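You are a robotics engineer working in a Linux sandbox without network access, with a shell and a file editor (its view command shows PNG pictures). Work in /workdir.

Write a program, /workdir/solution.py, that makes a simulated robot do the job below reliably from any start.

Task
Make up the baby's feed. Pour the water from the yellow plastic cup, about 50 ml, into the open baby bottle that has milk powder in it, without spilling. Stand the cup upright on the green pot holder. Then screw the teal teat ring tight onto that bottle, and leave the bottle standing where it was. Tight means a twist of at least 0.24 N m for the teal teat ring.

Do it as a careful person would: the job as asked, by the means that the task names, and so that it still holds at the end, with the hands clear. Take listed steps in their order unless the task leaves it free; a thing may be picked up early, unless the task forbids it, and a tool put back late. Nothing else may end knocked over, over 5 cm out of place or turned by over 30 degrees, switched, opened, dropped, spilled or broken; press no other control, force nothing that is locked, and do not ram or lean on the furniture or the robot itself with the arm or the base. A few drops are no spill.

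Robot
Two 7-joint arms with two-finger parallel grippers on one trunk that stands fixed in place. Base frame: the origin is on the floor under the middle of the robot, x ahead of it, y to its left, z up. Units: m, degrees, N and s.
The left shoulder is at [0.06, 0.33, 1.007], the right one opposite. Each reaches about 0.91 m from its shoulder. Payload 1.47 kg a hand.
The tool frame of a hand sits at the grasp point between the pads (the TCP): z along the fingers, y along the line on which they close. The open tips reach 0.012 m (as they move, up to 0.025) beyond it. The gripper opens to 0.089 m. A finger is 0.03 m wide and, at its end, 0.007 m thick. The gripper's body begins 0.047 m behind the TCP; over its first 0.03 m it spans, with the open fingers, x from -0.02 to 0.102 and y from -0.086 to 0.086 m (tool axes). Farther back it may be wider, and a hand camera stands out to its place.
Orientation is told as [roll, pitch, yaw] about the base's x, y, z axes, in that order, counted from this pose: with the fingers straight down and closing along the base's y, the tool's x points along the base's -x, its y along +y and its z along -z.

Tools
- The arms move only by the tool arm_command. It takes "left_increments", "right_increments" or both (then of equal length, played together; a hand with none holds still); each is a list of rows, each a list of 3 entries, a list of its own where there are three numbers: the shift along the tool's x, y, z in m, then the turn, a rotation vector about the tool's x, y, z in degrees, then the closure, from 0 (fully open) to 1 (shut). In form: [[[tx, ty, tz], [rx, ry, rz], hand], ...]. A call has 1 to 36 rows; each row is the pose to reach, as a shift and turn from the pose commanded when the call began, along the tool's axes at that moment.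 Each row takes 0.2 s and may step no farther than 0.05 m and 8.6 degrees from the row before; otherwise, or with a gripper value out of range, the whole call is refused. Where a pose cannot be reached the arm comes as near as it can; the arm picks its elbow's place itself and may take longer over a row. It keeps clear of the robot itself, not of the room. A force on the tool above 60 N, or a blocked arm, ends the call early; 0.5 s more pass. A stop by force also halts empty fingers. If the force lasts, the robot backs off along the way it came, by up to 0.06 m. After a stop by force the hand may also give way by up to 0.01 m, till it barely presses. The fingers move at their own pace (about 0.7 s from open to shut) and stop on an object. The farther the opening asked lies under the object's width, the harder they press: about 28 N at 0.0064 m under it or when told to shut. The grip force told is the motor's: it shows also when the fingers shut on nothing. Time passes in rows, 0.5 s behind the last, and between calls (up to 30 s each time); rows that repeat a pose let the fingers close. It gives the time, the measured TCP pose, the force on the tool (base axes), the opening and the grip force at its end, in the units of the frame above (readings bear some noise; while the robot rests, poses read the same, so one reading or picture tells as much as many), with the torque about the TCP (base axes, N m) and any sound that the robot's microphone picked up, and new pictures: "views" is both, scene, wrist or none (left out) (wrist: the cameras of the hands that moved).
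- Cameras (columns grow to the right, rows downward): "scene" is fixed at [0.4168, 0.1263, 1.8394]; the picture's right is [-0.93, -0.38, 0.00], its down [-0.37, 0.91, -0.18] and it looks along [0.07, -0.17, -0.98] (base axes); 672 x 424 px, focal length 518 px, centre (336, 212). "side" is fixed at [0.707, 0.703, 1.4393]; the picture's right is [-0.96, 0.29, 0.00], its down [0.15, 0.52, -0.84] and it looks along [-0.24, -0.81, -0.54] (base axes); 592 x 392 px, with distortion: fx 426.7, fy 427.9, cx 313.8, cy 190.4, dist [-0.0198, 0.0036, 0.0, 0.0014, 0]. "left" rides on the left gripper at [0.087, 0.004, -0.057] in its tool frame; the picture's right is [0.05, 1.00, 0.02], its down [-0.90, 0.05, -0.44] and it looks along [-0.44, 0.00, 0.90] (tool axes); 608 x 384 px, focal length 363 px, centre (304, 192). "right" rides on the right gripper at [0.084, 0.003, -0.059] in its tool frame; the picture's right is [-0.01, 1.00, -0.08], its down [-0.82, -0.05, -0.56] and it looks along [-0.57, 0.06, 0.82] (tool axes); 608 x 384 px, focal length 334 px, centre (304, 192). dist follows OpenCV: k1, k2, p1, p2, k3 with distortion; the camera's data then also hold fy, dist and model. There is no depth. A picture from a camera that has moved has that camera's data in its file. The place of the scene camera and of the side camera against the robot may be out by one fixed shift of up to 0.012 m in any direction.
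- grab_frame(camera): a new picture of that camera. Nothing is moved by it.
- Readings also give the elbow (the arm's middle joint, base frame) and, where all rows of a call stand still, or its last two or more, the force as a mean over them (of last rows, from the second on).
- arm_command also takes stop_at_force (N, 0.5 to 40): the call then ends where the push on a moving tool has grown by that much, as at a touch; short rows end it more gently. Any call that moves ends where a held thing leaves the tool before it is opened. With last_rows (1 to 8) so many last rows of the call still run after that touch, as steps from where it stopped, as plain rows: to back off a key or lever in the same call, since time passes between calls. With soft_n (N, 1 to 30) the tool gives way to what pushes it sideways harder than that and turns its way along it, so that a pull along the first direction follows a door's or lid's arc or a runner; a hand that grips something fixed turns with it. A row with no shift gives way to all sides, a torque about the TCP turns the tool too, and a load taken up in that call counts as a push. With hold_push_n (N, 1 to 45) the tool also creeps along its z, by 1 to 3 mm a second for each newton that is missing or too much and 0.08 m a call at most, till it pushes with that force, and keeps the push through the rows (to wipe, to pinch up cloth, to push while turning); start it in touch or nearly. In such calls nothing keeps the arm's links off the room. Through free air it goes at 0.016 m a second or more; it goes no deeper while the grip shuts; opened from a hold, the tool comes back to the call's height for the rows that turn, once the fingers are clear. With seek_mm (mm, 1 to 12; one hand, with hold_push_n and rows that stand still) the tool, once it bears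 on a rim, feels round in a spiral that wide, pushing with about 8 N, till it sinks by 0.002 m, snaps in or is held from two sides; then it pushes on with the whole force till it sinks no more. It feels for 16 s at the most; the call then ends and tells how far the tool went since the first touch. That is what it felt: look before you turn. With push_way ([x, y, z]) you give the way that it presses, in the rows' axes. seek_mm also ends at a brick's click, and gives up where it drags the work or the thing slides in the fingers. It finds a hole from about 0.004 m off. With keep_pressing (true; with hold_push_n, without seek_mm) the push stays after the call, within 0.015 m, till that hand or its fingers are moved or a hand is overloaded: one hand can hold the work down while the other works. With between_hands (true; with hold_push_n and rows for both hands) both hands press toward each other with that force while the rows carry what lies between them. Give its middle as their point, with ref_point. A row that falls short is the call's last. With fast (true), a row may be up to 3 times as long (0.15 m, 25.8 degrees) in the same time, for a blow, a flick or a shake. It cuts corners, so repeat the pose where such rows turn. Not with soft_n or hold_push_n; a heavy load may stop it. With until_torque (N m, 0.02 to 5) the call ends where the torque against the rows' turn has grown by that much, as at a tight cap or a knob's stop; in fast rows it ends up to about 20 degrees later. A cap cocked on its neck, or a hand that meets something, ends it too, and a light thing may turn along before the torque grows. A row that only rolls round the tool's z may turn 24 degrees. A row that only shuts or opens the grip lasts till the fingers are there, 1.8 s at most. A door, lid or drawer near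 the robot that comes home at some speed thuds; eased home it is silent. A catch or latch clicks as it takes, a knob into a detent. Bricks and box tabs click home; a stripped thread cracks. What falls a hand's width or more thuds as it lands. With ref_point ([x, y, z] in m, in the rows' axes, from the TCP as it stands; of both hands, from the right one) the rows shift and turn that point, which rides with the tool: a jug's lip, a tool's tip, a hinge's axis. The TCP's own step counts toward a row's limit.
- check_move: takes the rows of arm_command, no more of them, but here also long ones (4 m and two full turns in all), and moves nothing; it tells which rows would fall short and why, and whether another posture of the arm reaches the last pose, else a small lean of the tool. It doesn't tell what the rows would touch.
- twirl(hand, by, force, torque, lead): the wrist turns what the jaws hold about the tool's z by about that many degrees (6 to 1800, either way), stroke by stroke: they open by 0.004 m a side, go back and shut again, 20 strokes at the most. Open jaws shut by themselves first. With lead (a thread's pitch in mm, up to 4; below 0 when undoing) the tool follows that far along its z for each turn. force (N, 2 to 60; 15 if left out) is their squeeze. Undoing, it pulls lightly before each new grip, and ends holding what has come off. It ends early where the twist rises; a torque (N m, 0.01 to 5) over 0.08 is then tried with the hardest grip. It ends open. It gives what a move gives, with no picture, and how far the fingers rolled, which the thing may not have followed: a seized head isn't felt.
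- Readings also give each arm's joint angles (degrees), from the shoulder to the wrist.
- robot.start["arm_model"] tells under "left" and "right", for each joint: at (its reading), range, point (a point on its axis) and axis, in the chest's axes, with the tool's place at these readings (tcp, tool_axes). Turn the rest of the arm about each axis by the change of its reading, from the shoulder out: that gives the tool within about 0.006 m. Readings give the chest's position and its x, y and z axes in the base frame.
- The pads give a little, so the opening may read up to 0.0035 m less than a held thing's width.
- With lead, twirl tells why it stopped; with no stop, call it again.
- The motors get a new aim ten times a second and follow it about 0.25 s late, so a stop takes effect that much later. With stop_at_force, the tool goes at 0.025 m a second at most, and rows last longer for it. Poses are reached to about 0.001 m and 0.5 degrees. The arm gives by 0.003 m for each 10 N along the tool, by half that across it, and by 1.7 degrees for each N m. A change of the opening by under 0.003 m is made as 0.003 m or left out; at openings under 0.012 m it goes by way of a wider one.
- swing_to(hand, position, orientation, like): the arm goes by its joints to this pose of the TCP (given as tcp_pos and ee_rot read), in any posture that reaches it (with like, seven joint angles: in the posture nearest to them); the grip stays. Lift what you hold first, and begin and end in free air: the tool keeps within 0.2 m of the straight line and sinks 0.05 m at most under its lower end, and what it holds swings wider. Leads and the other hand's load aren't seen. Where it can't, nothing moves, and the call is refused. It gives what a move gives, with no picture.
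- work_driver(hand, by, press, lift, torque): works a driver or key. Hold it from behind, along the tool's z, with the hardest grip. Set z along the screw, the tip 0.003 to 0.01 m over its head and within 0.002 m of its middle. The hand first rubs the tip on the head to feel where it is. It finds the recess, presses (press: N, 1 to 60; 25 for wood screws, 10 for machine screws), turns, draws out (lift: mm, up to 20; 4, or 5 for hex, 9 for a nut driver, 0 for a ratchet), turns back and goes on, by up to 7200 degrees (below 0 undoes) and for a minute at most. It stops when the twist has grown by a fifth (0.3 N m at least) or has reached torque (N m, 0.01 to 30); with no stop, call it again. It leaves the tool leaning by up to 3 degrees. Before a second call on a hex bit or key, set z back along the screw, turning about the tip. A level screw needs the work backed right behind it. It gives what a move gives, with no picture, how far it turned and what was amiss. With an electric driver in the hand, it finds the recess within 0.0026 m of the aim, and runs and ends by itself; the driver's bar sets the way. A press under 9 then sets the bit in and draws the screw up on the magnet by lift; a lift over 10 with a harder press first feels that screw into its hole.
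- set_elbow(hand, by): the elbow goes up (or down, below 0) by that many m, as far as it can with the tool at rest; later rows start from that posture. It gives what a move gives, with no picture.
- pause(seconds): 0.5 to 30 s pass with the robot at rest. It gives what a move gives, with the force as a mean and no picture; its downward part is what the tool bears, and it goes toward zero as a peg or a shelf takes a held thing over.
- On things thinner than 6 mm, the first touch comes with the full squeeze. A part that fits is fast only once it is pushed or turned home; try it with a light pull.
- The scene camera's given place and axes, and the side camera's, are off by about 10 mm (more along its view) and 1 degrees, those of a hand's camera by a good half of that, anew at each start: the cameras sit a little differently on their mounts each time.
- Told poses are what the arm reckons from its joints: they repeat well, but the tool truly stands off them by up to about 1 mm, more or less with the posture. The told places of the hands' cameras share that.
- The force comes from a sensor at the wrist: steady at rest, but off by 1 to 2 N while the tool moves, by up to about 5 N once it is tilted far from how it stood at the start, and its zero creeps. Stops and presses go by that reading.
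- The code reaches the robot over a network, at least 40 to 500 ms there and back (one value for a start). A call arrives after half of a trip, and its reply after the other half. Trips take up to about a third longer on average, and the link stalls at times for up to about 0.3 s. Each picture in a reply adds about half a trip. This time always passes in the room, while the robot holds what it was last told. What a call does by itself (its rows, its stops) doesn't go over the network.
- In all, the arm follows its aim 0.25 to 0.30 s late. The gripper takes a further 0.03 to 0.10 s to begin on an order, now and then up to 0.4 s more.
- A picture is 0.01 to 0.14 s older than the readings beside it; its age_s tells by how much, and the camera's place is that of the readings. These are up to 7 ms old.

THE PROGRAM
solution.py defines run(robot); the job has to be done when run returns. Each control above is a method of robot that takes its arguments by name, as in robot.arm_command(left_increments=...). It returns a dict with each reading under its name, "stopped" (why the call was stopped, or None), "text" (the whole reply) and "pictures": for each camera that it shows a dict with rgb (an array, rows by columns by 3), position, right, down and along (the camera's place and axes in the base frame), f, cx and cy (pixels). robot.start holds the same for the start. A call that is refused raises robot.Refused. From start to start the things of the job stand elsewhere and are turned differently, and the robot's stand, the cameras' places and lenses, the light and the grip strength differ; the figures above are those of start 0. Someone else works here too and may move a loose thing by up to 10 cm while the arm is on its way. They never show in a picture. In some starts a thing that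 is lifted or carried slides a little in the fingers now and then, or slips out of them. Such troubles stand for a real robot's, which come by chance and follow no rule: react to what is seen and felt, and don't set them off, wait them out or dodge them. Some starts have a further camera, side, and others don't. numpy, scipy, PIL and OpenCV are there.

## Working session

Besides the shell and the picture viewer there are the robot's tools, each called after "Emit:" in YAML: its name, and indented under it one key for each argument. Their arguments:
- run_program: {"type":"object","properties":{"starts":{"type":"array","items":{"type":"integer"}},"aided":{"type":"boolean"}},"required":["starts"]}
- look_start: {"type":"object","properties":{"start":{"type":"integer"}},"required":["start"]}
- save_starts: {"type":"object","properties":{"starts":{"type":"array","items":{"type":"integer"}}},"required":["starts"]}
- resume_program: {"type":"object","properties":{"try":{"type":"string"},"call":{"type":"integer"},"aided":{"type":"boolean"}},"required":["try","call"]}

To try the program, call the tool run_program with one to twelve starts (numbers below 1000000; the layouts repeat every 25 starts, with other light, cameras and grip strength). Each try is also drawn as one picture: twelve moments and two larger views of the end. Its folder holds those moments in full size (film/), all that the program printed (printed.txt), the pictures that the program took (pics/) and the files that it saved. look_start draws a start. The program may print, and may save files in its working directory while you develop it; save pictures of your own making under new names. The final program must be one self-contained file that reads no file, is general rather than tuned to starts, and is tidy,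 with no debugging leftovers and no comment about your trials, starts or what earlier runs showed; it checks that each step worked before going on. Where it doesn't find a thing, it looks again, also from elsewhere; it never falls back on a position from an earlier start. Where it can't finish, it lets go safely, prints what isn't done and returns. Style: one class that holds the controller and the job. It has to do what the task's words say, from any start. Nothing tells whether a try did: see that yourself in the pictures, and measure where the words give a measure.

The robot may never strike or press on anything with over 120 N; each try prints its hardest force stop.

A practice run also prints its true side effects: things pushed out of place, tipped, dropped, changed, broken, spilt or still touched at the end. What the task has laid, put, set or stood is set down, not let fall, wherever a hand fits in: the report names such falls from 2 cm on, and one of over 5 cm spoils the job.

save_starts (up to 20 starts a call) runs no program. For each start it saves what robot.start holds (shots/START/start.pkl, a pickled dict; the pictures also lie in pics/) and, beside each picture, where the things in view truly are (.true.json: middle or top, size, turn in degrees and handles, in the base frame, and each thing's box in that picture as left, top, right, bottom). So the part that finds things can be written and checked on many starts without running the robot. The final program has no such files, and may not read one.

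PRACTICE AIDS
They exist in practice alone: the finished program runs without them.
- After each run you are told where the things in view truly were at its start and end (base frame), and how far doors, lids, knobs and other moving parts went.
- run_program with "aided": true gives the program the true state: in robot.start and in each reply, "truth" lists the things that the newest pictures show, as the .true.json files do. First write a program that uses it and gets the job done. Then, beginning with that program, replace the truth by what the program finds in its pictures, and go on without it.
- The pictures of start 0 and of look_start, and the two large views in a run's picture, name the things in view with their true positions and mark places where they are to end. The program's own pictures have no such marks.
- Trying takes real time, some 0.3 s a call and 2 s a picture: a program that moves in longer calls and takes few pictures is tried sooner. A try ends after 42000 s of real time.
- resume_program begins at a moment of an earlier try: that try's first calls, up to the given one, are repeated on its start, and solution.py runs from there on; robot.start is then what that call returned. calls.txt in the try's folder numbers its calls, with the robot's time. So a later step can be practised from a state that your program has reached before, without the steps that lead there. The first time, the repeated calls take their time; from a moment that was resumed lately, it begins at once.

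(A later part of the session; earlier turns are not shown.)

View /workdir/dev/m1.png

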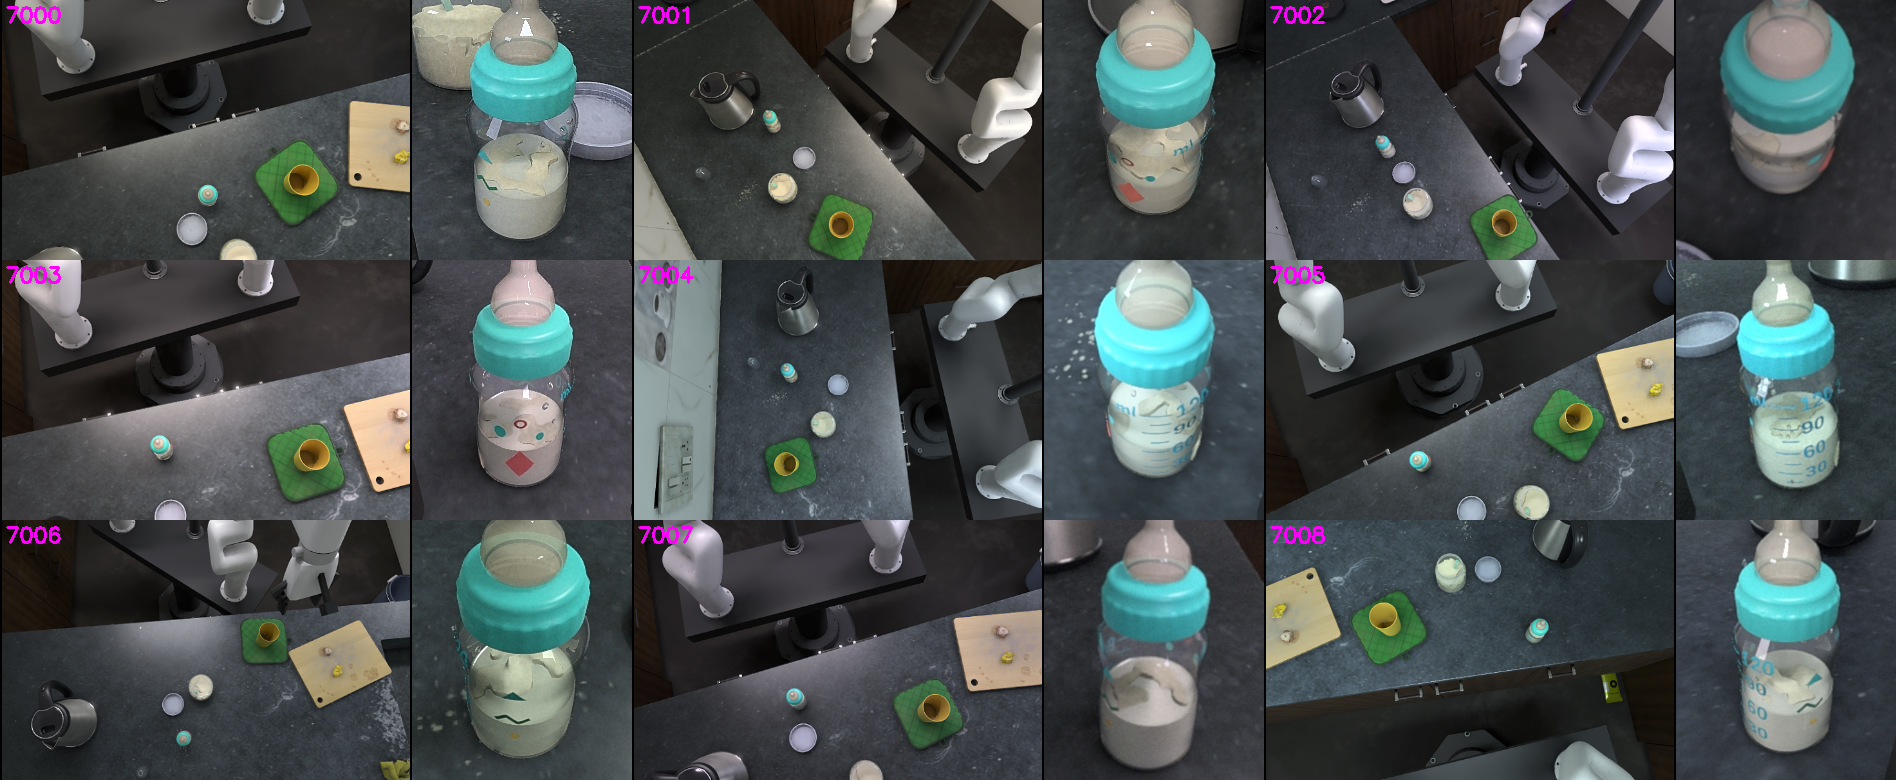

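```bash
cd /workdir && cat dev/src_048/a_head.py dev/src_048/d_motion.py
```

```text
"""Make up a baby's feed: pour the cup into the bottle, stand the cup on the pot holder, screw the teat ring on.

A pose is [x, y, z, heading, roll, dip] in metres and degrees: the fingers point along the heading and `dip`
under the horizon, with the camera on top, and the hand is then rolled about the heading. A path is an array of
poses, a posture is seven joint angles in radians, and a thing's place is the middle of its foot.
"""
import itertools
import warnings
from types import SimpleNamespace

import cv2
import numpy as np
from scipy import ndimage
from scipy.optimize import least_squares
from scipy.spatial.distance import cdist
from scipy.spatial.transform import Rotation

warnings.filterwarnings("ignore", "Gimbal lock")  # any of the equivalent angles will do

HANDS = ("left", "right")
CAMERAS = HANDS + ("scene",)
OTHER = {"left": "right", "right": "left"}
INWARD = {"left": -1, "right": 1}  # the way round the vertical in which the first joint counts
UP = np.array([0.0, 0.0, 1.0])
FINGERS_DOWN = np.diag([-1.0, 1.0, -1.0])
FINGERS_AHEAD = np.array([[0.0, 0.0, 1.0], [0.0, -1.0, 0.0], [1.0, 0.0, 0.0]])
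OPEN = 0.0887
MOST_ROWS, ROW_SECONDS = 36, 0.2
SQUEEZE, TOUCH_FORCE = 0.016, 4.0
CAMERA_ON_HAND = (0.088, 0.0, -0.058)
FINGER_SPHERES = 10
# Spheres round a forearm as (way back from the wrist, way toward the side to which it is cranked, radius).
FOREARM_SPHERES = ((0, -0.02, 0.047), (0, 0.012, 0.044), (0, 0.048, 0.047), (0.055, 0.055, 0.044), (0.105, 0.035, 0.05),
                   (0.16, 0, 0.056), (0.205, 0, 0.057), (0.26, 0, 0.06), (0.33, 0, 0.07))
MAST = (-0.06, 0.0)
ELBOW_RANGE, MOST_LEAN_BACK, MOST_ARM_TWIST = (28, 178), 75, 80
REACH, REACH_FROM_ABOVE = 0.92, 0.71
PARKED = np.radians([-50, -30, 0, 97, 0, 97, 0])
LIFTS = np.radians([[0, -12, 0, 0, 0, 0, 0], [0, -25, 0, 0, 0, 0, 0]])

# Views of the counter: bearing from the work (inward), reach, height, heading from the bearing (inward), dip.
SURVEY = ((-62, 0.48, 1.27, 0, 48), (-42, 0.58, 1.27, 0, 48), (-28, 0.62, 1.20, 55, 60), (-16, 0.68, 1.27, 0, 52),
          (-10, 0.42, 1.20, 0, 35), (0, 0.63, 1.17, -45, 75), (12, 0.56, 1.25, 0, 52),
          (5, 0.32, 1.25, 140, 90), (-50, 0.27, 1.25, 165, 90))
MAP_X, MAP_Y, MAP_HEIGHT, CELL = (0.0, 1.2), (-0.95, 0.95), 0.23, 0.005
MOUNT_ERRORS = (0.02,) * 6 + (0.002,) * 6  # how far a camera's place and axes, and its arm's joints, are likely off
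USUAL_COUNTER = 0.85  # only seeds the search for the counter's height

# Outlines as (radius, height) from the foot up.
OUTLINE = {"cup": ((0.027, 0.0), (0.0365, 0.1)),
           "bottle": ((0.0265, 0.0), (0.0265, 0.092)),
           "ring": ((0.023, 0.0), (0.023, 0.054)),
           "jar": ((0.049, 0.0), (0.049, 0.1))}
PAINTED = {"cup": OUTLINE["cup"], "ring": ((0.0228, 0.0), (0.023, 0.011), (0.0205, 0.0175))}
LIP_INSIDE, LIP_OUTSIDE, LIP_HEIGHT = 0.0155, 0.0187, 0.092
TEAT = ((0.017, 0.018), (0.016, 0.03), (0.008, 0.056))
MAT_HEIGHT = 0.012
# Colours as (least hue, most hue, least saturation, most saturation, least brightness).
COLOUR = {"cup": (20, 62, 0.5, 1, 30), "ring": (145, 205, 0.3, 1, 30), "mat": (85, 145, 0.24, 1, 30),
          "jar": (12, 65, 0.1, 0.32, 120)}
# Marks as (heights at which the colour shows, radius that it fills, radius at which it has ended).
MARK = {"cup": ((0.05, 0.085), 0.03, 0.06), "ring": ((0.008,), 0.02, 0.03), "jar": ((0.025, 0.045), 0.035, 0.06)}
# Things on their side as (painted part, tilt of the axis, height of that part's middle, an outline from that middle
# on that shows which way they point: the cup's wall, the teat, the milk).
LYING = {"cup": ("cup", 84.6, 0.0316, ((0.025, -0.047), (0.034, 0.047))),
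         "ring": ("ring", 115, 0.024, ((0, 0.016), (0, 0.022), (0, 0.028))),
         "bottle": ("ring", 90, 0.0265, ((0, 0.022), (0, 0.028), (0.012, -0.05), (0.012, -0.07)))}
LEAST_FIT = {"cup": 0.35, "ring": 0.6}  # the share of a thing's edge pixels that has to lie on its outline
LEAST_UPRIGHT = {"cup": 0.93, "ring": 0.7}  # the cosine of the fitted tilt up to which a thing counts as standing

# Grips as (dip, height over the foot, how far the TCP stays short of the axis), and the openings that go with them.
GRIPS = {"cup": ((20, 0.057, 0.006), (26, 0.059, 0.008)), "ring": ((90, 0.0228, 0.0), (62, 0.0265, -0.004)),
         "bottle": ((20, 0.048, 0.004), (33, 0.048, 0.005), (55, 0.068, 0.003))}
STEADYING_GRIPS = ((8, 0.052, 0.006), (0, 0.063, 0.005))
LYING_GRIPS = {"cup": ((0, 0.077, 0.004), (10, 0.06, 0.006), (26, 0.059, 0.008), (42, 0.075, 0.004)),
               "bottle": ((10, 0.057, 0.007), (20, 0.048, 0.007), (33, 0.048, 0.007), (48, 0.062, 0.007))}
APPROACH_OPENING = {"cup": OPEN, "bottle": 0.08, "ring": 0.07}
GRIP_WIDTH = {"cup": 0.067, "bottle": 0.05, "ring": 0.045}
GRIP_RANGE = {"cup": (0.054, 0.077), "bottle": (0.042, 0.057), "ring": (0.04, 0.05)}
WRIST_SEEDS = ((0, 0, 0), (70, 60, -70), (-70, 60, 70), (130, 60, -140), (-130, 60, 140))
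HOVER, STAND_OFF, CARRY_HEIGHTS = 0.23, 0.07, (0.04, 0.075, 0.125, 0.22)
# Grips of a lying ring as (heading from where the teat points, dip at which it is taken, dip at which it is let go).
RIGHTING_GRIPS = ((180, 30, 122), (180, 43, 133), (0, 113, 25), (0, 125, 30), (0, 138, 45), (0, 98, 24),
                  (0, 40, 40), (0, 60, 60), (0, 80, 80), (180, 70, 70), (180, 90, 90), (180, 115, 115))
RING_LOOSE, RING_BAND, BAND_IN_HAND = 0.056, 0.0055, np.array([-0.006, 0.0, 0.01])
EASY_COST, SHIFT_COST, TWIST_COST = 3.0, 4.0, np.array([0, 0, 0.15, 0, 0.04, 0, 0.02])
TIPPING_COST = (0, 74, 84), (8, 5, 0)  # by the degrees through which a grip tips a lying thing toward upright
FLOW_TILT, FULL_TILT, POURING_RATE = 56, 110, 20
LIP_BACK, LIP_OVER = 0.008, 0.004  # where the cup's lip is while the water runs, from the middle of the mouth
RING_HOVER, RING_SEATED, RING_HOME = 0.12, 0.085, 0.079  # heights of the ring's foot over the bottle's
THREAD_LEAD, LEAST_TURN, MOST_TURN = 0.003, 500, 1500
STROKE, STROKE_HEIGHT, TIGHT_TORQUE, LEAST_TORQUE = 70, 0.025, 0.36, 0.3
ATTEMPTS = 6


def axes_of(poses):
    """Tool axes (as columns) of one pose or of an array of poses."""
    angles = np.asarray(poses, float)[..., 3:]
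    turns = Rotation.from_euler("ZXY", angles.reshape(-1, 3), degrees=True).as_matrix()
    return turns.reshape(angles.shape + (3,)) @ FINGERS_AHEAD


def pose_of(position, axes, like=np.zeros(6)):
    """The pose with these tool axes; of its two spellings, the one whose roll is on the same side of 90 as like's."""
    heading, roll, dip = Rotation.from_matrix(axes @ FINGERS_AHEAD.T).as_euler("ZXY", degrees=True)
    if abs(like[4]) > 60 and abs(wrap(heading - like[3])) > 90:
        heading, roll, dip = wrap(np.array([heading + 180, 180 - roll, dip + 180]))
    return np.r_[position, heading, roll, dip]


def along(heading):
    heading = np.radians(heading)
    return np.stack([np.cos(heading), np.sin(heading), 0 * heading], -1)


def angles_of(axis):
    """How far an axis is tilted, and toward which heading."""
    return np.degrees([np.arccos(axis[2]), np.arctan2(axis[1], axis[0])])


def distance(first, second):
    """Distance over the counter, without the height."""
    return np.linalg.norm(np.asarray(first)[..., :2] - np.asarray(second)[..., :2], axis=-1)


def shifted(pose, shift):
    return pose + np.r_[shift, 0, 0, 0]


def upright(dip):
    """The upward direction in the frame of a tool that dips by so much."""
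    return axes_of([0, 0, 0, 0, 0, dip])[2]


def load_of(name, foot, pose, dip):
    return SimpleNamespace(name=name, foot=(foot - pose[:3]) @ axes_of(pose), dip=dip)


def foot_of(pose, load):
    return pose[:3] + axes_of(pose) @ load.foot


def standing_pose(load, foot, heading):
    """The pose in which a load stands on a place: upright, unless it is held so low that the hand would touch."""
    pose = np.r_[foot, heading, 0, max(load.dip, 38 + 500 * load.foot @ upright(load.dip))]
    return shifted(pose, -axes_of(pose) @ load.foot)


def wrap(degrees):
    return (degrees + 180) % 360 - 180


def disc(radius):
    return cv2.getStructuringElement(cv2.MORPH_ELLIPSE, (2 * radius + 1,) * 2)


def opened(mask, radius):
    return cv2.morphologyEx(mask.astype(np.uint8), cv2.MORPH_OPEN, disc(radius))


class FeedMaker:
    """The controller and the job. A step that did not work raises RuntimeError, and the job takes it up anew."""

    def __init__(self, robot):
        self.robot = robot
        self.readings = robot.start
        self.arms = {hand: self.arm_model(hand) for hand in HANDS}
        self.aim = {hand: self.measured(hand) for hand in HANDS}
        self.opening = dict.fromkeys(HANDS, OPEN)
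        self.mount = {camera: np.zeros(len(MOUNT_ERRORS)) for camera in CAMERAS}
        self.casts = {camera: [] for camera in CAMERAS}
        self.top = USUAL_COUNTER
        self.place = {}
        self.lying = {}  # for each thing that has fallen over: its axis
        self.distances = self.from_edge = None
        self.held = {}  # for each hand that carries a thing: its name, its foot in the tool frame, its upright dip
        self.astride = {}  # for each hand whose fingers stand round a thing at rest: its name
        self.surveys, self.berth = 0, 0.0
        self.home, self.bottle_shifted, self.bottle_turn = None, False, 0.0
        self.ring_turn = 0.0
        self.poured = self.cup_stood = self.capped = self.tight = False
        self.random = np.random.default_rng(0)

    # ---------------------------------------------------------------- kinematics

    def arm_model(self, hand):
        start = self.robot.start
        model, chest, origin = start["arm_model"][hand], np.array(start["chest axes"]), start["chest position"]
        axes = np.array(model["axis"]) @ chest
        axes /= np.linalg.norm(axes, axis=1, keepdims=True)
        return {"at": np.radians(model["at"]), "range": np.radians(model["range"]).T, "axes": axes,
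                "points": np.array(model["point"]) @ chest + origin, "tcp": np.array(model["tcp"]) @ chest + origin,
                "tool": (np.array(model["tool_axes"]) @ chest).T, "skew": [np.cross(np.eye(3), a) for a in axes]}

    def measured(self, hand, like=np.zeros(6)):
        turn = Rotation.from_euler("xyz", self.readings[hand + "_ee_rot"], degrees=True).as_matrix()
        return pose_of(self.readings[hand + "_tcp_pos"], turn @ FINGERS_DOWN, like)

    def posture(self, hand):
        return np.radians(self.readings[hand + "_joint angles"])

    def width(self, hand):
        return self.readings[hand + "_grip_width"]

    def holder(self, name):
        return next((hand for hand, load in self.held.items() if load.name == name), None)

    def shoulder(self, hand):
        return self.arms[hand]["points"][0]

    def polar(self, hand, points):
        """Bearing and level distance of points from the shoulder."""
        offset = np.asarray(points)[..., :2] - self.shoulder(hand)[:2]
        return np.degrees(np.arctan2(offset[..., 1], offset[..., 0])), np.linalg.norm(offset, axis=-1)

    def forward(self, hand, postures):
        """TCPs, tool axes, joint points and joint axes for a batch of postures."""
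        arm = self.arms[hand]
        angles = np.atleast_2d(postures - arm["at"])[..., None, None]
        turn, shift = np.tile(np.eye(3), (len(angles), 1, 1)), 0
        points, axes = [], []
        for joint, (point, axis, skew) in enumerate(zip(arm["points"], arm["axes"], arm["skew"])):
            points.append(turn @ point + shift)
            axes.append(turn @ axis)
            angle = angles[:, joint]
            turn = turn @ (np.eye(3) + np.sin(angle) * skew + (1 - np.cos(angle)) * (skew @ skew))
            shift = points[-1] - turn @ point
        return turn @ arm["tcp"] + shift, turn @ arm["tool"], np.stack(points, 1), np.stack(axes, 1)

    def inverse(self, hand, postures, poses, rounds):
        """Move postures to poses by least joint motion, as the arm itself does. Also gives what is still missing."""
        postures, wanted = np.atleast_2d(postures), axes_of(poses)
        for _ in range(rounds):
            tcp, tool, points, axes = self.forward(hand, postures)
            turn = Rotation.from_matrix(wanted @ tool.transpose(0, 2, 1)).as_rotvec()
            error = np.hstack([poses[..., :3] - tcp, 0.3 * turn])
            jacobian = np.concatenate([np.cross(axes, tcp[:, None] - points), 0.3 * axes], 2)
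            square = jacobian.transpose(0, 2, 1) @ jacobian + 1e-5 * np.eye(6)
            step = (jacobian @ np.linalg.solve(square, error[..., None]))[..., 0]
            step /= np.maximum(1, np.abs(step).max(1, keepdims=True) / 0.3)
            postures = np.clip(postures + step, *self.arms[hand]["range"])
        return postures, np.linalg.norm(error, axis=1)

    # ---------------------------------------------------------------- motion

    def follow(self, hand, poses, **options):
        """Run poses as rows. True if a stop that the options ask for ended them; any other stop is an error."""
        for first in range(0, len(poses), MOST_ROWS):
            chunk, start = np.array(poses[first:first + MOST_ROWS]), self.aim[hand]
            shifts = (chunk[:, :3] - start[:3]) @ axes_of(start)
            turns = Rotation.from_matrix(axes_of(start).T @ axes_of(chunk)).as_rotvec(degrees=True)
            closure, was_free = 1 - self.opening[hand] / OPEN, not self.arm_touched()
            rows = [[shift, turn, closure] for shift, turn in zip(shifts.tolist(), turns.tolist())]
            self.readings = self.robot.arm_command(**{hand + "_increments": rows}, **options)
            stopped, touched = self.readings["stopped"], self.arm_touched()
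            short = np.linalg.norm(self.measured(hand)[:3] - chunk[-1, :3]) > 0.01
            self.aim[hand] = self.measured(hand, chunk[-1]) if stopped or short else chunk[-1]
            self.check_load(hand)
            if touched and was_free:
                self.back_out(hand, chunk)
                raise RuntimeError(f"the {hand} arm touched something")
            if stopped and options and not touched:
                return True
            if stopped or short:
                raise RuntimeError(f"the {hand} arm did not get there: {stopped or 'it fell short'}")
        return False

    def arm_touched(self):
        return "leant on" in self.readings["text"] or "blocked" in (self.readings["stopped"] or "")

    def back_out(self, hand, poses):
        """Go back along poses on which the arm met something, and give the arms a wider berth from now on."""
        self.berth += 0.012
        reached = np.linalg.norm(poses[:, :3] - self.aim[hand][:3], axis=1).argmin()
        self.move(hand, poses[:reached + 1:4][::-1], 0.1)

    def move(self, hand, waypoints, speed=0.2, spin=35, **options):
        """Go straight from waypoint to waypoint, easing in and out."""
        start, poses = self.aim[hand].copy(), []
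        start[3] = waypoints[0][3] + wrap(start[3] - waypoints[0][3])
        for end in waypoints:
            change = end - start
            seconds = 1.5 * max(np.linalg.norm(change[:3]) / speed, np.abs(change[3:]).sum() / spin)
            count = int(np.ceil(seconds / ROW_SECONDS))
            poses += [start + change * share ** 2 * (3 - 2 * share) for share in np.linspace(0, 1, count + 1)[1:]]
            start = end
        return self.follow(hand, poses, **options)

    def grip(self, hand, opening):
        self.opening[hand] = opening
        self.follow(hand, [self.aim[hand]])

    def squeeze(self, hand, name):
        self.grip(hand, GRIP_WIDTH[name] - SQUEEZE)
        if not self.gripping(hand, name):
            self.readings = self.robot.pause(seconds=0.7)
        if not self.gripping(hand, name):
            raise RuntimeError(f"the {hand} fingers closed to {self.width(hand):.3f} m, which is not the {name}")

    def gripping(self, hand, name):
        return GRIP_RANGE[name][0] < self.width(hand) < GRIP_RANGE[name][1]

    def check_load(self, hand):
        """A load that has slid to a narrower part is still held; it is lost only if the fingers meet nothing."""
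        if hand in self.held and not self.gripping(hand, self.held[hand].name):
            self.readings = self.robot.pause(seconds=0.7)
            if self.width(hand) < self.opening[hand] + 0.001:
                self.astride[hand] = self.held.pop(hand).name
                raise RuntimeError(f"the {self.astride[hand]} slipped out of the {hand} hand")

    def touch_down(self, hand, level, early=0.006, beyond=0.025):
        """Lower the TCP till it bears on something at about that level. An early touch has to repeat itself."""
        last = np.inf
        for _ in range(4):
            lowest = shifted(self.aim[hand], (level - beyond - self.aim[hand][2]) * UP)
            count = int((self.aim[hand][2] - lowest[2]) / 0.002) + 1
            if not self.follow(hand, np.linspace(self.aim[hand], lowest, count + 1)[1:], stop_at_force=TOUCH_FORCE):
                raise RuntimeError(f"the {hand} hand felt nothing under its load")
            if self.aim[hand][2] < level + early or last - self.aim[hand][2] < 0.0015:
                return
            last = self.aim[hand][2]

    def swing(self, hand, posture, stride=80):
        """Go to a posture by the joints, in stages short enough to keep the arm on that very way."""
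        start = self.posture(hand)
        count = int(np.ceil(np.degrees(np.abs(posture - start).max()) / stride - 0.01))
        for stage in np.linspace(start, posture, count + 1)[1:]:
            (tcp,), (tool,), _, _ = self.forward(hand, stage)
            angles = Rotation.from_matrix(tool @ FINGERS_DOWN).as_euler("xyz", degrees=True)
            self.readings = self.robot.swing_to(hand=hand, position=tcp.tolist(), orientation=angles.tolist(),
                                                like=np.degrees(stage).tolist())
            self.aim[hand] = self.measured(hand) if self.readings["stopped"] else pose_of(tcp, tool)
            if self.readings["stopped"]:
                raise RuntimeError(f"the {hand} arm was stopped: {self.readings['stopped']}")

    def routes(self, hand, goal):
        """Clear ways for an empty hand to a posture, straight or through raised postures, best first."""
        ends = np.array([self.posture(hand), goal])
        bearings = INWARD[hand] * np.radians(self.polar(hand, self.forward(hand, ends)[2][:, 4])[0])
        leaving, arriving = ([np.r_[bearing, lean, 0, PARKED[3], wrist] for lean in (PARKED[1], 0)
                              for wrist in (*ends[:, 4:], PARKED[4:])] + [end + lift for lift in LIFTS]
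                             for end, bearing in zip(ends, bearings))
        vias = [()] + [(via,) for via in leaving + arriving] + list(itertools.product(leaving, arriving))
        costs = []
        for via in vias:
            stops = np.array([ends[0], *via, goal])
            postures = np.linspace(stops[:-1], stops[1:], 25).reshape(-1, 7)
            gaps = self.clearance(hand, postures, OPEN)
            rising = self.forward(hand, postures)[1][:, 2, 2].max()
            cost = np.abs(np.diff(stops, axis=0)).max(1).sum() + 0.3 * len(via) + 20 * max(0, rising)
            clear = gaps.min() >= min(0.03, gaps[0] - 0.003, gaps[-1] - 0.003)
            costs.append(cost + 100 * max(0, 0.07 - gaps.min()) if clear else np.inf)
        return self.ranked(np.array(costs), via=vias)

    def travel(self, hand, goal):
        for stride in (80, 50, 35):
            routes = self.routes(hand, goal)
            if not routes:
                self.move(hand, [shifted(self.aim[hand], 0.04 * UP)])
                continue
            try:
                for posture in [*routes[0].via, goal]:
                    self.swing(hand, posture, stride)
            except self.robot.Refused:
                continue
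            if np.degrees(np.abs(self.posture(hand) - goal).max()) < 25:
                return
        raise RuntimeError(f"the {hand} arm found no clear way")
```

```bash
cd /workdir && sed -n 1,260p dev/src_048/e_job.py
```

```text
    # ---------------------------------------------------------------- looking

    def sweep(self, hand, middle, offset):
        """Pictures of the counter round the work from one hand, taken high over it."""
        views, inward = [], INWARD[hand]
        toward = min(inward * self.polar(hand, middle)[0], 48) + offset
        for bearing, reach, height, turn, dip in SURVEY:
            bearing += toward
            x, y, _ = self.shoulder(hand) + reach * along(inward * bearing)
            pose = np.array([x, y, height, inward * (bearing + turn), 0, dip])
            try:
                self.swing(hand, self.inverse(hand, np.radians([bearing, 0, 0, 90, 0, 60, -turn]), pose, 30)[0][0], 180)
            except self.robot.Refused:
                continue
            views.append(self.look(hand, overview=True))
        self.swing(hand, PARKED, 180)
        return views

    def survey(self):
        """With both hands empty, find the things and the obstacles; each time from somewhat other places."""
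        for hand in HANDS:
            self.swing(hand, PARKED, 180)
        views = [self.look("scene", overview=True)]
        seen = [self.fit_mat(views), *self.marks(views, "ring", self.top, 1)]
        seen = [place for place in seen if place is not None] or [np.array([np.mean(MAP_X), 0, 0])]
        offset = self.random.uniform(-12, 4) if self.surveys else 0
        self.surveys += 1
        for hand in HANDS:
            views += self.sweep(hand, np.mean(seen, 0), offset)
        self.calibrate(views)
        self.capped = self.tight or self.poured and self.find_capped(views) is not None
        self.ring_turn *= self.capped
        needed, self.place, self.lying = ["mat", "cup", "bottle"] + ([] if self.tight else ["ring"]), {}, {}
        for name in needed:
            place = self.find(views, name)
            if place is not None:
                self.place[name] = place
        self.map_obstacles(views, np.mean(seen, 0))
        if needed - self.place.keys():
            raise RuntimeError("not found: " + ", ".join(sorted(needed - self.place.keys())))
        if not self.bottle_shifted:
            self.home = self.place["bottle"]

    def check(self, views, name, tolerance=0.012):
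        """Take over where fresh views show a thing, unless it has gone from its place."""
        place = self.refit(views, name, self.place[name])
        if place is None or distance(place, self.place[name]) > tolerance:
            raise RuntimeError(f"the {name} is not where it was expected")
        self.place[name] = place

    def ways_to_watch(self, hand, target):
        """Postures from which this hand's camera sees a point past the other arm."""
        other = OTHER[hand]
        bearing = self.polar(hand, target)[0]
        options = np.array(list(itertools.product(range(-60, 61, 20), (40, 55, 70), (0.3, 0.4, 0.5, 0.65))))
        eyes = np.array([target - far * axes_of([0, 0, 0, bearing + turn, 0, slope])[:, 2]
                         for turn, slope, far in options])
        poses = np.c_[eyes, bearing + options[:, 0], np.zeros(len(eyes)), options[:, 1] - 22]
        poses[:, :3] -= axes_of(poses) @ CAMERA_ON_HAND
        seeds = [[INWARD[hand] * self.polar(hand, eye)[0], 0, 0, 100, 0, 30, 0] for eye in eyes]
        postures, costs = self.trace(hand, self.inverse(hand, np.radians(seeds), poses, 25)[0], poses[:, None], OPEN)
        costs[self.clearance(hand, postures, OPEN) < 0.06] = np.inf
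        sight = np.linspace(target, eyes, 30)[2:]
        centres, radii = self.body(other, self.posture(other), self.width(other), self.held.get(other))
        gaps = (cdist(sight.reshape(-1, 3), centres[0]) - radii).min(1).reshape(sight.shape[:2]).min(0)
        costs += 100 * np.maximum(0, 0.04 - gaps) + 3 * options[:, 2]
        costs += 0.2 * (postures[:, [2, 4, 6]] ** 2).sum(1) + 3 * np.maximum(0, -postures[:, 5])
        return self.ranked(costs, posture=postures)

    def watch(self, hand, name):
        """Find a thing again with the free hand and the scene camera. True if it is still at its place."""
        before, views = self.place[name], [self.look("scene")]
        place = None
        for way in self.ways_to_watch(hand, before + (name == "bottle") * LIP_HEIGHT * UP)[:12:4]:
            self.travel(hand, way.posture)
            views.append(self.look(hand, overview=True))
            place = self.refit(views, name, before)
            place = self.find(views, name) if place is None else place
            if place is not None:
                break
        self.travel(hand, PARKED)
        if place is None:
            raise RuntimeError(f"the {name} is out of sight")
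        self.place[name] = place
        return distance(place, before) < 0.01

    def measure_cup(self, hand):
        """See how the cup sits in the fingers. Gives the view."""
        load, view = self.held[hand], self.look(hand)
        pivot = load.foot @ upright(load.dip)

        def stance(values):
            axis = upright(load.dip + values[3])
            return load.foot + pivot * (axis - upright(load.dip)) + values[:3], axis

        self.update_load(hand, [view], stance, (0.01, 0.001, 0.01, 5))
        return view

    def water_share(self, hand):
        """See how the cup sits in the fingers. Gives the share of its inside that water turns from yellow to grey."""
        view, load, pose = self.measure_cup(hand), self.held[hand], self.measured(hand)
        radius, height = OUTLINE["cup"][1]
        mouth = self.circles([(0.85 * radius, height)], foot_of(pose, load), axes_of(pose) @ upright(load.dip))
        inside = self.covered(view, mouth) > 0
        saturation = np.float32(view["hsv"][..., 1])
        return opened(inside & (saturation < 0.7 * np.percentile(saturation[inside], 70)), 6).sum() / inside.sum()

    def measure_ring(self, hand):
        """See how the ring sits in the fingers, from this hand and from the one at the bottle. Gives the views."""
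        load, views = self.held[hand], [self.look(side, overview=True) for side in (hand, OTHER[hand])]
        self.update_load(hand, views, lambda values: (load.foot + values[:3], upright(load.dip + values[3])),
                         (0.004, 0.001, 0.003, 0.7))
        if abs(load.dip - 90) < 3:
            load.dip = 90
        return views

    def update_load(self, hand, views, stance, priors):
        """Fit how the load sits; once it has clearly slid, without holding it to where it sat before."""
        def in_room(values):
            foot, axis = stance(values)
            return pose[:3] + axes_of(pose) @ foot, axes_of(pose) @ axis

        load, pose = self.held[hand], self.measured(hand)
        for freedom in (1, 3, 3):
            loosened = np.multiply(priors, (freedom, 1, freedom, 1))
            values, _ = self.fit_outline(views, load.name, in_room, loosened)
            if values is None:
                values, _ = self.fit_outline(views[:1], load.name, in_room, loosened)
            if values is None:
                raise RuntimeError(f"the {load.name} is not seen in the {hand} hand")
            load.foot, load.dip = stance(values)[0], load.dip + values[3]
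            if np.linalg.norm(values[:3]) < 0.002:
                break

    # ---------------------------------------------------------------- handling

    @staticmethod
    def first(ways, purpose):
        if not ways or ways[0] is None:
            raise RuntimeError("there is no clear way to " + purpose)
        return ways[0]

    def state(self, hand):
        """Pose, posture and load of a hand that carries something, as plans begin with them."""
        pose, bearing = self.aim[hand].copy(), self.polar(hand, self.aim[hand])[0]
        pose[3] = bearing + wrap(pose[3] - bearing)
        return pose, self.posture(hand), self.held[hand]

    def grasp(self, way):
        hand, name = way.hand, way.load.name
        self.travel(hand, way.entry)
        self.grip(hand, APPROACH_OPENING[name])
        if np.isinf(self.trace(hand, self.posture(hand), [way.path], self.opening[hand], ignore=[name])[1][0]):
            raise RuntimeError(f"the {hand} arm cannot go on to the {name} from this posture")
        (hover, back, end), planned, views = way.path, self.place[name], []
        for waypoints in ([hover, (hover + back) / 2], [back]):
            self.move(hand, waypoints)
            views.append(self.look(hand))
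            self.check(views[-1:], name)
        self.check(views, name)
        end = shifted(end, self.place[name] - planned)
        self.astride[hand] = name
        if self.move(hand, self.retreat(hand, end)[1::-1], 0.06, stop_at_force=8):
            raise RuntimeError(f"the {hand} hand touched something on its way to the {name}")
        self.squeeze(hand, name)

    def pick(self, way):
        self.grasp(way)
        del self.astride[way.hand]
        self.held[way.hand] = way.load
        self.bottle_shifted |= way.load.name == "bottle"
        self.capped &= way.load.name != "ring"
        self.lying.pop(way.load.name, None)

    def release(self, hand):
        """Open the fingers and draw them back. Gives a view of what they let go, taken on the way out."""
        self.grip(hand, APPROACH_OPENING[self.astride[hand]])
        _, back, hover = self.retreat(hand, self.aim[hand])
        self.move(hand, [back], 0.08)
        del self.astride[hand]
        view = self.look(hand)
        self.move(hand, [hover])
        return view

    def carry(self, hand, path):
        self.move(hand, path, 0.15, 30)

    def bring_over(self, hand, foot):
        name = self.held[hand].name
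        path = self.first(self.ways_to_stand(hand, *self.state(hand), foot), f"put the {name} down").path
        self.carry(hand, path)
        if name == "bottle":
            self.bottle_turn += path[-1, 3] - path[0, 3]

    def set_down(self, hand, foot):
        """Lower the load on a place under it, let go, and see that it stands there."""
        load = self.held[hand]
        if load.name == "cup":
            self.measure_cup(hand)
        end = standing_pose(load, foot, self.aim[hand][3])
        self.move(hand, [shifted(end, 0.025 * UP)], 0.1)
        self.touch_down(hand, end[2])
        self.astride[hand], self.place[load.name] = self.held.pop(hand).name, foot
        self.check([self.release(hand)], load.name, 0.025)

    def shift(self, name, foot):
        way = self.first([self.plan_shift(name, foot)], "move the " + name)
        self.pick(way)
        self.bring_over(way.hand, foot)
        self.set_down(way.hand, foot)
        self.travel(way.hand, PARKED)

    def clear_hands(self):
        """Put down what is carried, let go of what is held, and park the arms."""
        for hand in sorted(HANDS, key=lambda hand: -self.aim[hand][2]):
            if hand in self.held:
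                self.put_aside(hand)
            elif hand in self.astride:
                self.release(hand)
            elif self.aim[hand][2] < self.top + HOVER - 0.01:
                ahead = shifted(self.aim[hand], STAND_OFF * axes_of(self.aim[hand])[:, 2])
                self.move(hand, self.retreat(hand, ahead)[2:])
            self.travel(hand, PARKED)

    def put_aside(self, hand):
        load = self.held[hand]
        spots = [self.place["mat"]] if load.name == "cup" and self.poured else []
        for spot in itertools.chain(spots, itertools.islice(self.free_spots(load.name), 12)):
            if self.ways_to_stand(hand, *self.state(hand), spot):
                self.bring_over(hand, spot)
                return self.set_down(hand, spot)
        raise RuntimeError(f"there is no place to put the {load.name}")

    # ---------------------------------------------------------------- the job

    def make_handy(self, pouring, capping):
        """Bring the bottle to where the hands can work on it, unless they can where it is. True if they now can."""
        def cost_at(spot):
            cup = self.place["mat" if pouring else "cup"]
            cost = self.cost_if(self.plan_capping, bottle=spot, cup=cup) if capping else 0
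            return cost + (self.cost_if(self.plan_pouring, bottle=spot) if pouring and np.isfinite(cost) else 0)

        cost_now = cost_at(self.place["bottle"])
        spot = self.handier_spot("bottle", cost_at, cost_now)
        if spot is not None:
            self.shift("bottle", spot)
        return spot is not None or np.isfinite(cost_now)

    def bring_near(self, name):
        """Stand a thing upright on a free and handy spot. If the bottle is in the way, that is shifted first."""
        def cost_at(bottle):
            spot = self.first([spot for spot in self.free_spots(name) if distance(spot, bottle) > 0.12], "make room")
            return self.cost_if(lambda: self.plan_shift(name, spot), bottle=bottle)

        spot = self.handier_spot(name, lambda spot: 0, np.inf)
        if spot is None:
            self.shift("bottle", self.first([self.handier_spot("bottle", cost_at, np.inf)], "get at the " + name))
            spot = self.handier_spot(name, lambda spot: 0, np.inf)
        self.shift(name, self.first([spot], "move the " + name))
```

```bash
cd /workdir && sed -n 260,520p dev/src_048/e_job.py; cat dev/exp_mat.py; cat dev/build.sh
```

```text
    def pour(self):
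        if "cup" in self.lying:
            raise RuntimeError("the cup has fallen over with its water")
        if not self.make_handy(True, True) and not self.make_handy(True, False):
            self.bring_near("cup")
            self.make_handy(True, False)
        grasp = self.first([self.plan_pouring()], "pour")
        hand = grasp.hand
        self.pick(grasp)
        for _ in range(3):
            way = self.first(self.ways_to_pour(hand, *self.state(hand)), "pour")
            self.carry(hand, way.path)
            if self.watch(OTHER[hand], "bottle"):
                return self.empty_cup(hand, way.option)
        raise RuntimeError("the bottle does not stay at its place")

    def tilt_to(self, hand, option, tilt, rate):
        """Tilt the cup about its lip, evenly at so many degrees a second but for the first and the last rows."""
        load, now = self.held[hand], abs(self.aim[hand][4])
        self.move(hand, [self.pouring_pose(load, *option, now)], 0.04, 10)
        ramp = np.array([0.15, 0.5, 0.85])
        shares = np.cumsum(np.r_[ramp, np.ones(max(0, round(abs(tilt - now) / rate / ROW_SECONDS) - 3)), ramp[::-1]])
        tilts = now + (tilt - now) * shares / shares[-1]
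        self.follow(hand, [self.pouring_pose(load, *option, tilt) for tilt in tilts])

    def drain(self, hand, option):
        """Pour in one even stream, let the cup drip, and tilt it back. Gives the water's share that is then seen."""
        self.tilt_to(hand, option, FULL_TILT, POURING_RATE)
        self.readings = self.robot.pause(seconds=3)
        self.tilt_to(hand, option, FLOW_TILT, 20)
        return self.water_share(hand)

    def empty_cup(self, hand, option):
        """Aim the lip while the water still stays in, then pour. Grey that a second tilt leaves is just a wet film."""
        try:
            self.measure_cup(hand)
            self.tilt_to(hand, option, 45, 12)
            self.measure_cup(hand)
            self.tilt_to(hand, option, FLOW_TILT, 6)
            empty = max(0.03, self.water_share(hand) / 2)
            after = self.drain(hand, option)
            self.poured = after < empty or not empty < self.drain(hand, option) < after - 0.03
        finally:
            if hand in self.held:
                self.tilt_to(hand, option, 0, 20)
        self.measure_cup(hand)
        if not self.poured:
            raise RuntimeError("water is still running out of the cup")

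    def stand_cup(self):
        if not self.holder("cup"):
            if self.plan_shift("cup", self.place["mat"]) is None:
                self.bring_near("cup")
            self.pick(self.first([self.plan_shift("cup", self.place["mat"])], "move the cup"))
        hand = self.holder("cup")
        for _ in range(3):
            self.bring_over(hand, self.place["mat"])
            if self.watch(OTHER[hand], "mat"):
                break
        self.set_down(hand, self.place["mat"])
        self.travel(hand, PARKED)

    def cap(self):
        if not self.capped and ("ring" in self.lying or not self.make_handy(False, True)):
            self.bring_near("ring")
            self.make_handy(False, True)
        hold = self.first([self.plan_capping()], "screw the ring on")
        holder, hand, heading = hold.hand, OTHER[hold.hand], hold.path[-1, 3]
        self.grasp(hold)
        grasp = self.first(self.ways_to_fetch_ring(hand, heading), "fetch the ring")
        if self.ring_turn > 0:
            self.grasp(grasp)
        else:
            self.pick(grasp)
            self.carry(hand, self.first(self.ways_to_cap(hand, *self.state(hand), heading), "bring the ring").path)
            heading = self.aim[hand][3]
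            self.seat(hand)
        self.screw(hand, heading)
        self.release(hand)
        self.travel(hand, PARKED)
        self.check([self.release(holder)], "bottle")
        self.travel(holder, PARKED)

    def find_neck(self, hand, heading):
        """The held bottle's foot in all three axes, from its lip as both hands' cameras show it past the ring."""
        load, near = self.held[hand], self.place["bottle"]
        self.measure_ring(hand)
        self.move(hand, [standing_pose(load, near + RING_HOVER * UP, heading)], 0.05)
        views = self.measure_ring(hand)
        for view in views:
            view["clear"] *= 1 - self.covered(view, self.circles(PAINTED["ring"], foot_of(self.aim[hand], load)))
        fits = [self.fit_bottle(views, near + rise * UP, 0.005) for rise in np.linspace(-0.002, 0.003, 11)]
        return max(fits + [(near, 0.45)], key=lambda fit: fit[1])[0]

    def seat(self, hand):
        """Lower the ring over the neck till it rests on the thread, feeling for it where it lands on the lip."""
        def height():
            return foot_of(self.aim[hand], load)[2] - self.top

        load, heading = self.held[hand], self.aim[hand][3]
        foot = self.find_neck(hand, heading)
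        for offset in (0, -0.003, 0.003):
            over = standing_pose(load, foot + offset * along(heading) + (LIP_HEIGHT + 0.012) * UP, heading)
            self.move(hand, [over], 0.05)
            self.touch_down(hand, over[2] - 0.012, beyond=0.016)
            touched = height()
            if touched > RING_SEATED + 0.0035:
                self.follow(hand, [self.aim[hand]] * 3, hold_push_n=TOUCH_FORCE, seek_mm=5)
                self.aim[hand] = self.measured(hand)
            sunk = touched - height() > 0.005
            self.measure_ring(hand)
            if height() < RING_SEATED + 0.0045 + 0.003 * sunk and abs(load.dip - over[5]) < 6:
                self.place["ring"] = np.r_[(foot_of(self.aim[hand], load) + foot)[:2] / 2, self.top + height()]
                self.astride[hand], self.capped = self.held.pop(hand).name, True
                return
            self.move(hand, [shifted(self.aim[hand], 0.02 * UP)], 0.05)
            self.measure_ring(hand)
        raise RuntimeError("the ring does not go down over the neck")

    def twist(self, hand):
        self.readings = self.robot.pause(seconds=0.5)
        return self.readings[hand + "_ft_torque"][2]

    def regrip_ring(self, hand, heading):
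        """Let the ring go, turn the hand to a heading and take the ring again. Gives the twist read without it."""
        self.grip(hand, RING_LOOSE)
        pose = np.r_[self.place["ring"] + STROKE_HEIGHT * UP, heading, 0, 90]
        self.move(hand, [pose], spin=40)
        slack = self.twist(hand)
        if distance(self.measured(hand), pose) > 0.0015:  # a pose read under load is not the one commanded
            self.aim[hand] = self.measured(hand)
            self.move(hand, [pose])
        self.squeeze(hand, "ring")
        return slack

    def turn_ring(self, hand, angle, step, **options):
        """Turn the ring down its thread, or up by an angle below zero. True if it resisted as the options ask."""
        start = self.aim[hand]
        sinking = THREAD_LEAD / 360 * (angle < 0 or self.place["ring"][2] > self.top + RING_HOME)
        end = start - angle * np.array([0, 0, sinking, 1, 0, 0])
        resisted = self.follow(hand, np.linspace(start, end, round(abs(angle) / step) + 1)[1:], **options)
        turned = wrap(start[3] - self.aim[hand][3])
        self.ring_turn += turned
        self.place["ring"] = self.place["ring"] - turned * sinking * UP
        return resisted

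    def screw(self, hand, heading):
        """Turn the ring down, stroke by stroke, till it resists with the wanted twist."""
        straining = 0
        while not self.tight:
            if self.ring_turn > MOST_TURN:
                raise RuntimeError("the ring does not come tight")
            slack, stroke_end = self.regrip_ring(hand, heading + STROKE / 2), self.ring_turn + STROKE
            resisted = self.turn_ring(hand, STROKE, 5, until_torque=LEAST_TORQUE)
            while resisted and self.ring_turn < stroke_end + 3 and not self.tight:
                self.turn_ring(hand, 3, 1.5)
                twist = self.twist(hand) - slack
                straining = straining + 3 if twist > LEAST_TORQUE else 0
                if twist > TIGHT_TORQUE and self.ring_turn < LEAST_TURN:
                    self.unscrew(hand, heading)
                    raise RuntimeError("the ring jammed high on the thread")
                self.tight = self.ring_turn >= LEAST_TURN and (twist > TIGHT_TORQUE or straining > 30)
        del self.place["ring"]
        print(f"The ring is tight at {twist:.2f} N m after {self.ring_turn:.0f} degrees.")

    def unscrew(self, hand, heading):
        while self.ring_turn > 0:
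            self.regrip_ring(hand, heading - STROKE / 2)
            self.turn_ring(hand, -STROKE, 5)
        self.ring_turn = 0.0

    def stands_at(self, name, foot, tolerance):
        return not self.holder(name) and name not in self.lying and distance(self.place[name], foot) < tolerance

    def work(self):
        """Do, in order, the steps that are still open."""
        self.survey()
        if not self.poured:
            self.pour()
        if not self.stands_at("cup", self.place["mat"], 0.04):
            self.cup_stood = False
            self.stand_cup()
        self.cup_stood = True
        if not self.tight:
            self.cap()
        self.return_bottle()

    def return_bottle(self):
        for _ in range(3):
            if not self.bottle_shifted or self.stands_at("bottle", self.home, 0.01):
                self.bottle_shifted = False
                return
            self.shift("bottle", self.home)
        raise RuntimeError("the bottle is not back at its place")

    def succeeds(self, step):
        try:
            step()
        except (RuntimeError, ValueError, LookupError, ArithmeticError, cv2.error, self.robot.Refused) as trouble:
            print("Trouble:", trouble)
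            return False
        return True

    def run(self):
        for step in [self.work] * ATTEMPTS + [self.return_bottle]:
            if self.succeeds(step):
                break
            if self.distances is not None and not any(self.succeeds(self.clear_hands) for _ in range(ATTEMPTS)):
                break
        steps = {"pouring the water": self.poured, "standing the cup on the pot holder": self.cup_stood,
                 "screwing the ring tight": self.tight, "putting the bottle back": not self.bottle_shifted,
                 "letting go": not self.held and not self.astride}
        undone = [step for step, done in steps.items() if not done]
        print("Not done: " + ", ".join(undone) if undone else "The feed is made up.")


def run(robot):
    FeedMaker(robot).run()

def experiment(f,spy):
    rng=np.random.default_rng(int(spy.start['left_tcp_pos'][0]*1e4))
    def pour(): f.poured=True
    f.pour=pour; f.cap=lambda:None; rm=f.return_mat; done=[]
    def tell(tag):
        r=spy.grab_frame(camera='scene'); print(tag,np.round(f.place['mat'][:2]*1e3),'%.0f'%f.mat_turn,[(t['centre'],t['yaw'],t['tilt']) for t in r['truth'] if t['name'] in('plastic cup','pot holder')])
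    def back():
        if not done:
            done.append(1); home=(f.place['mat'],f.mat_turn); tell('before')
            G=[home[0]+.065*along(a) for a in np.arange(0,360,30.)]
            def ok(g):
                ring=g+.1*along(np.arange(0,360,30.))+.012*UP
                return min(f.room(ring,['cup']).min(),.008)*300+min(f.from_edge[int(g[0]/CELL),int((g[1]+.95)/CELL)],.11)*100+rng.uniform(0,.5)
            f.mat_home=(max(G,key=ok),f.mat_turn+rng.choice([-25,25])); print('to',np.round(f.mat_home[0][:2]*1e3),'%.0f'%f.mat_home[1])
            try: rm()
            finally: f.mat_home=home; tell('away')
        try: rm()
        finally: tell('back')
    f.return_mat=back
cd /workdir; cat dev/src/*.py > solution.py; [ "$1" = final ] || cat dev/recorder.py >> solution.py; python -m py_compile solution.py; wc -l solution.py
```

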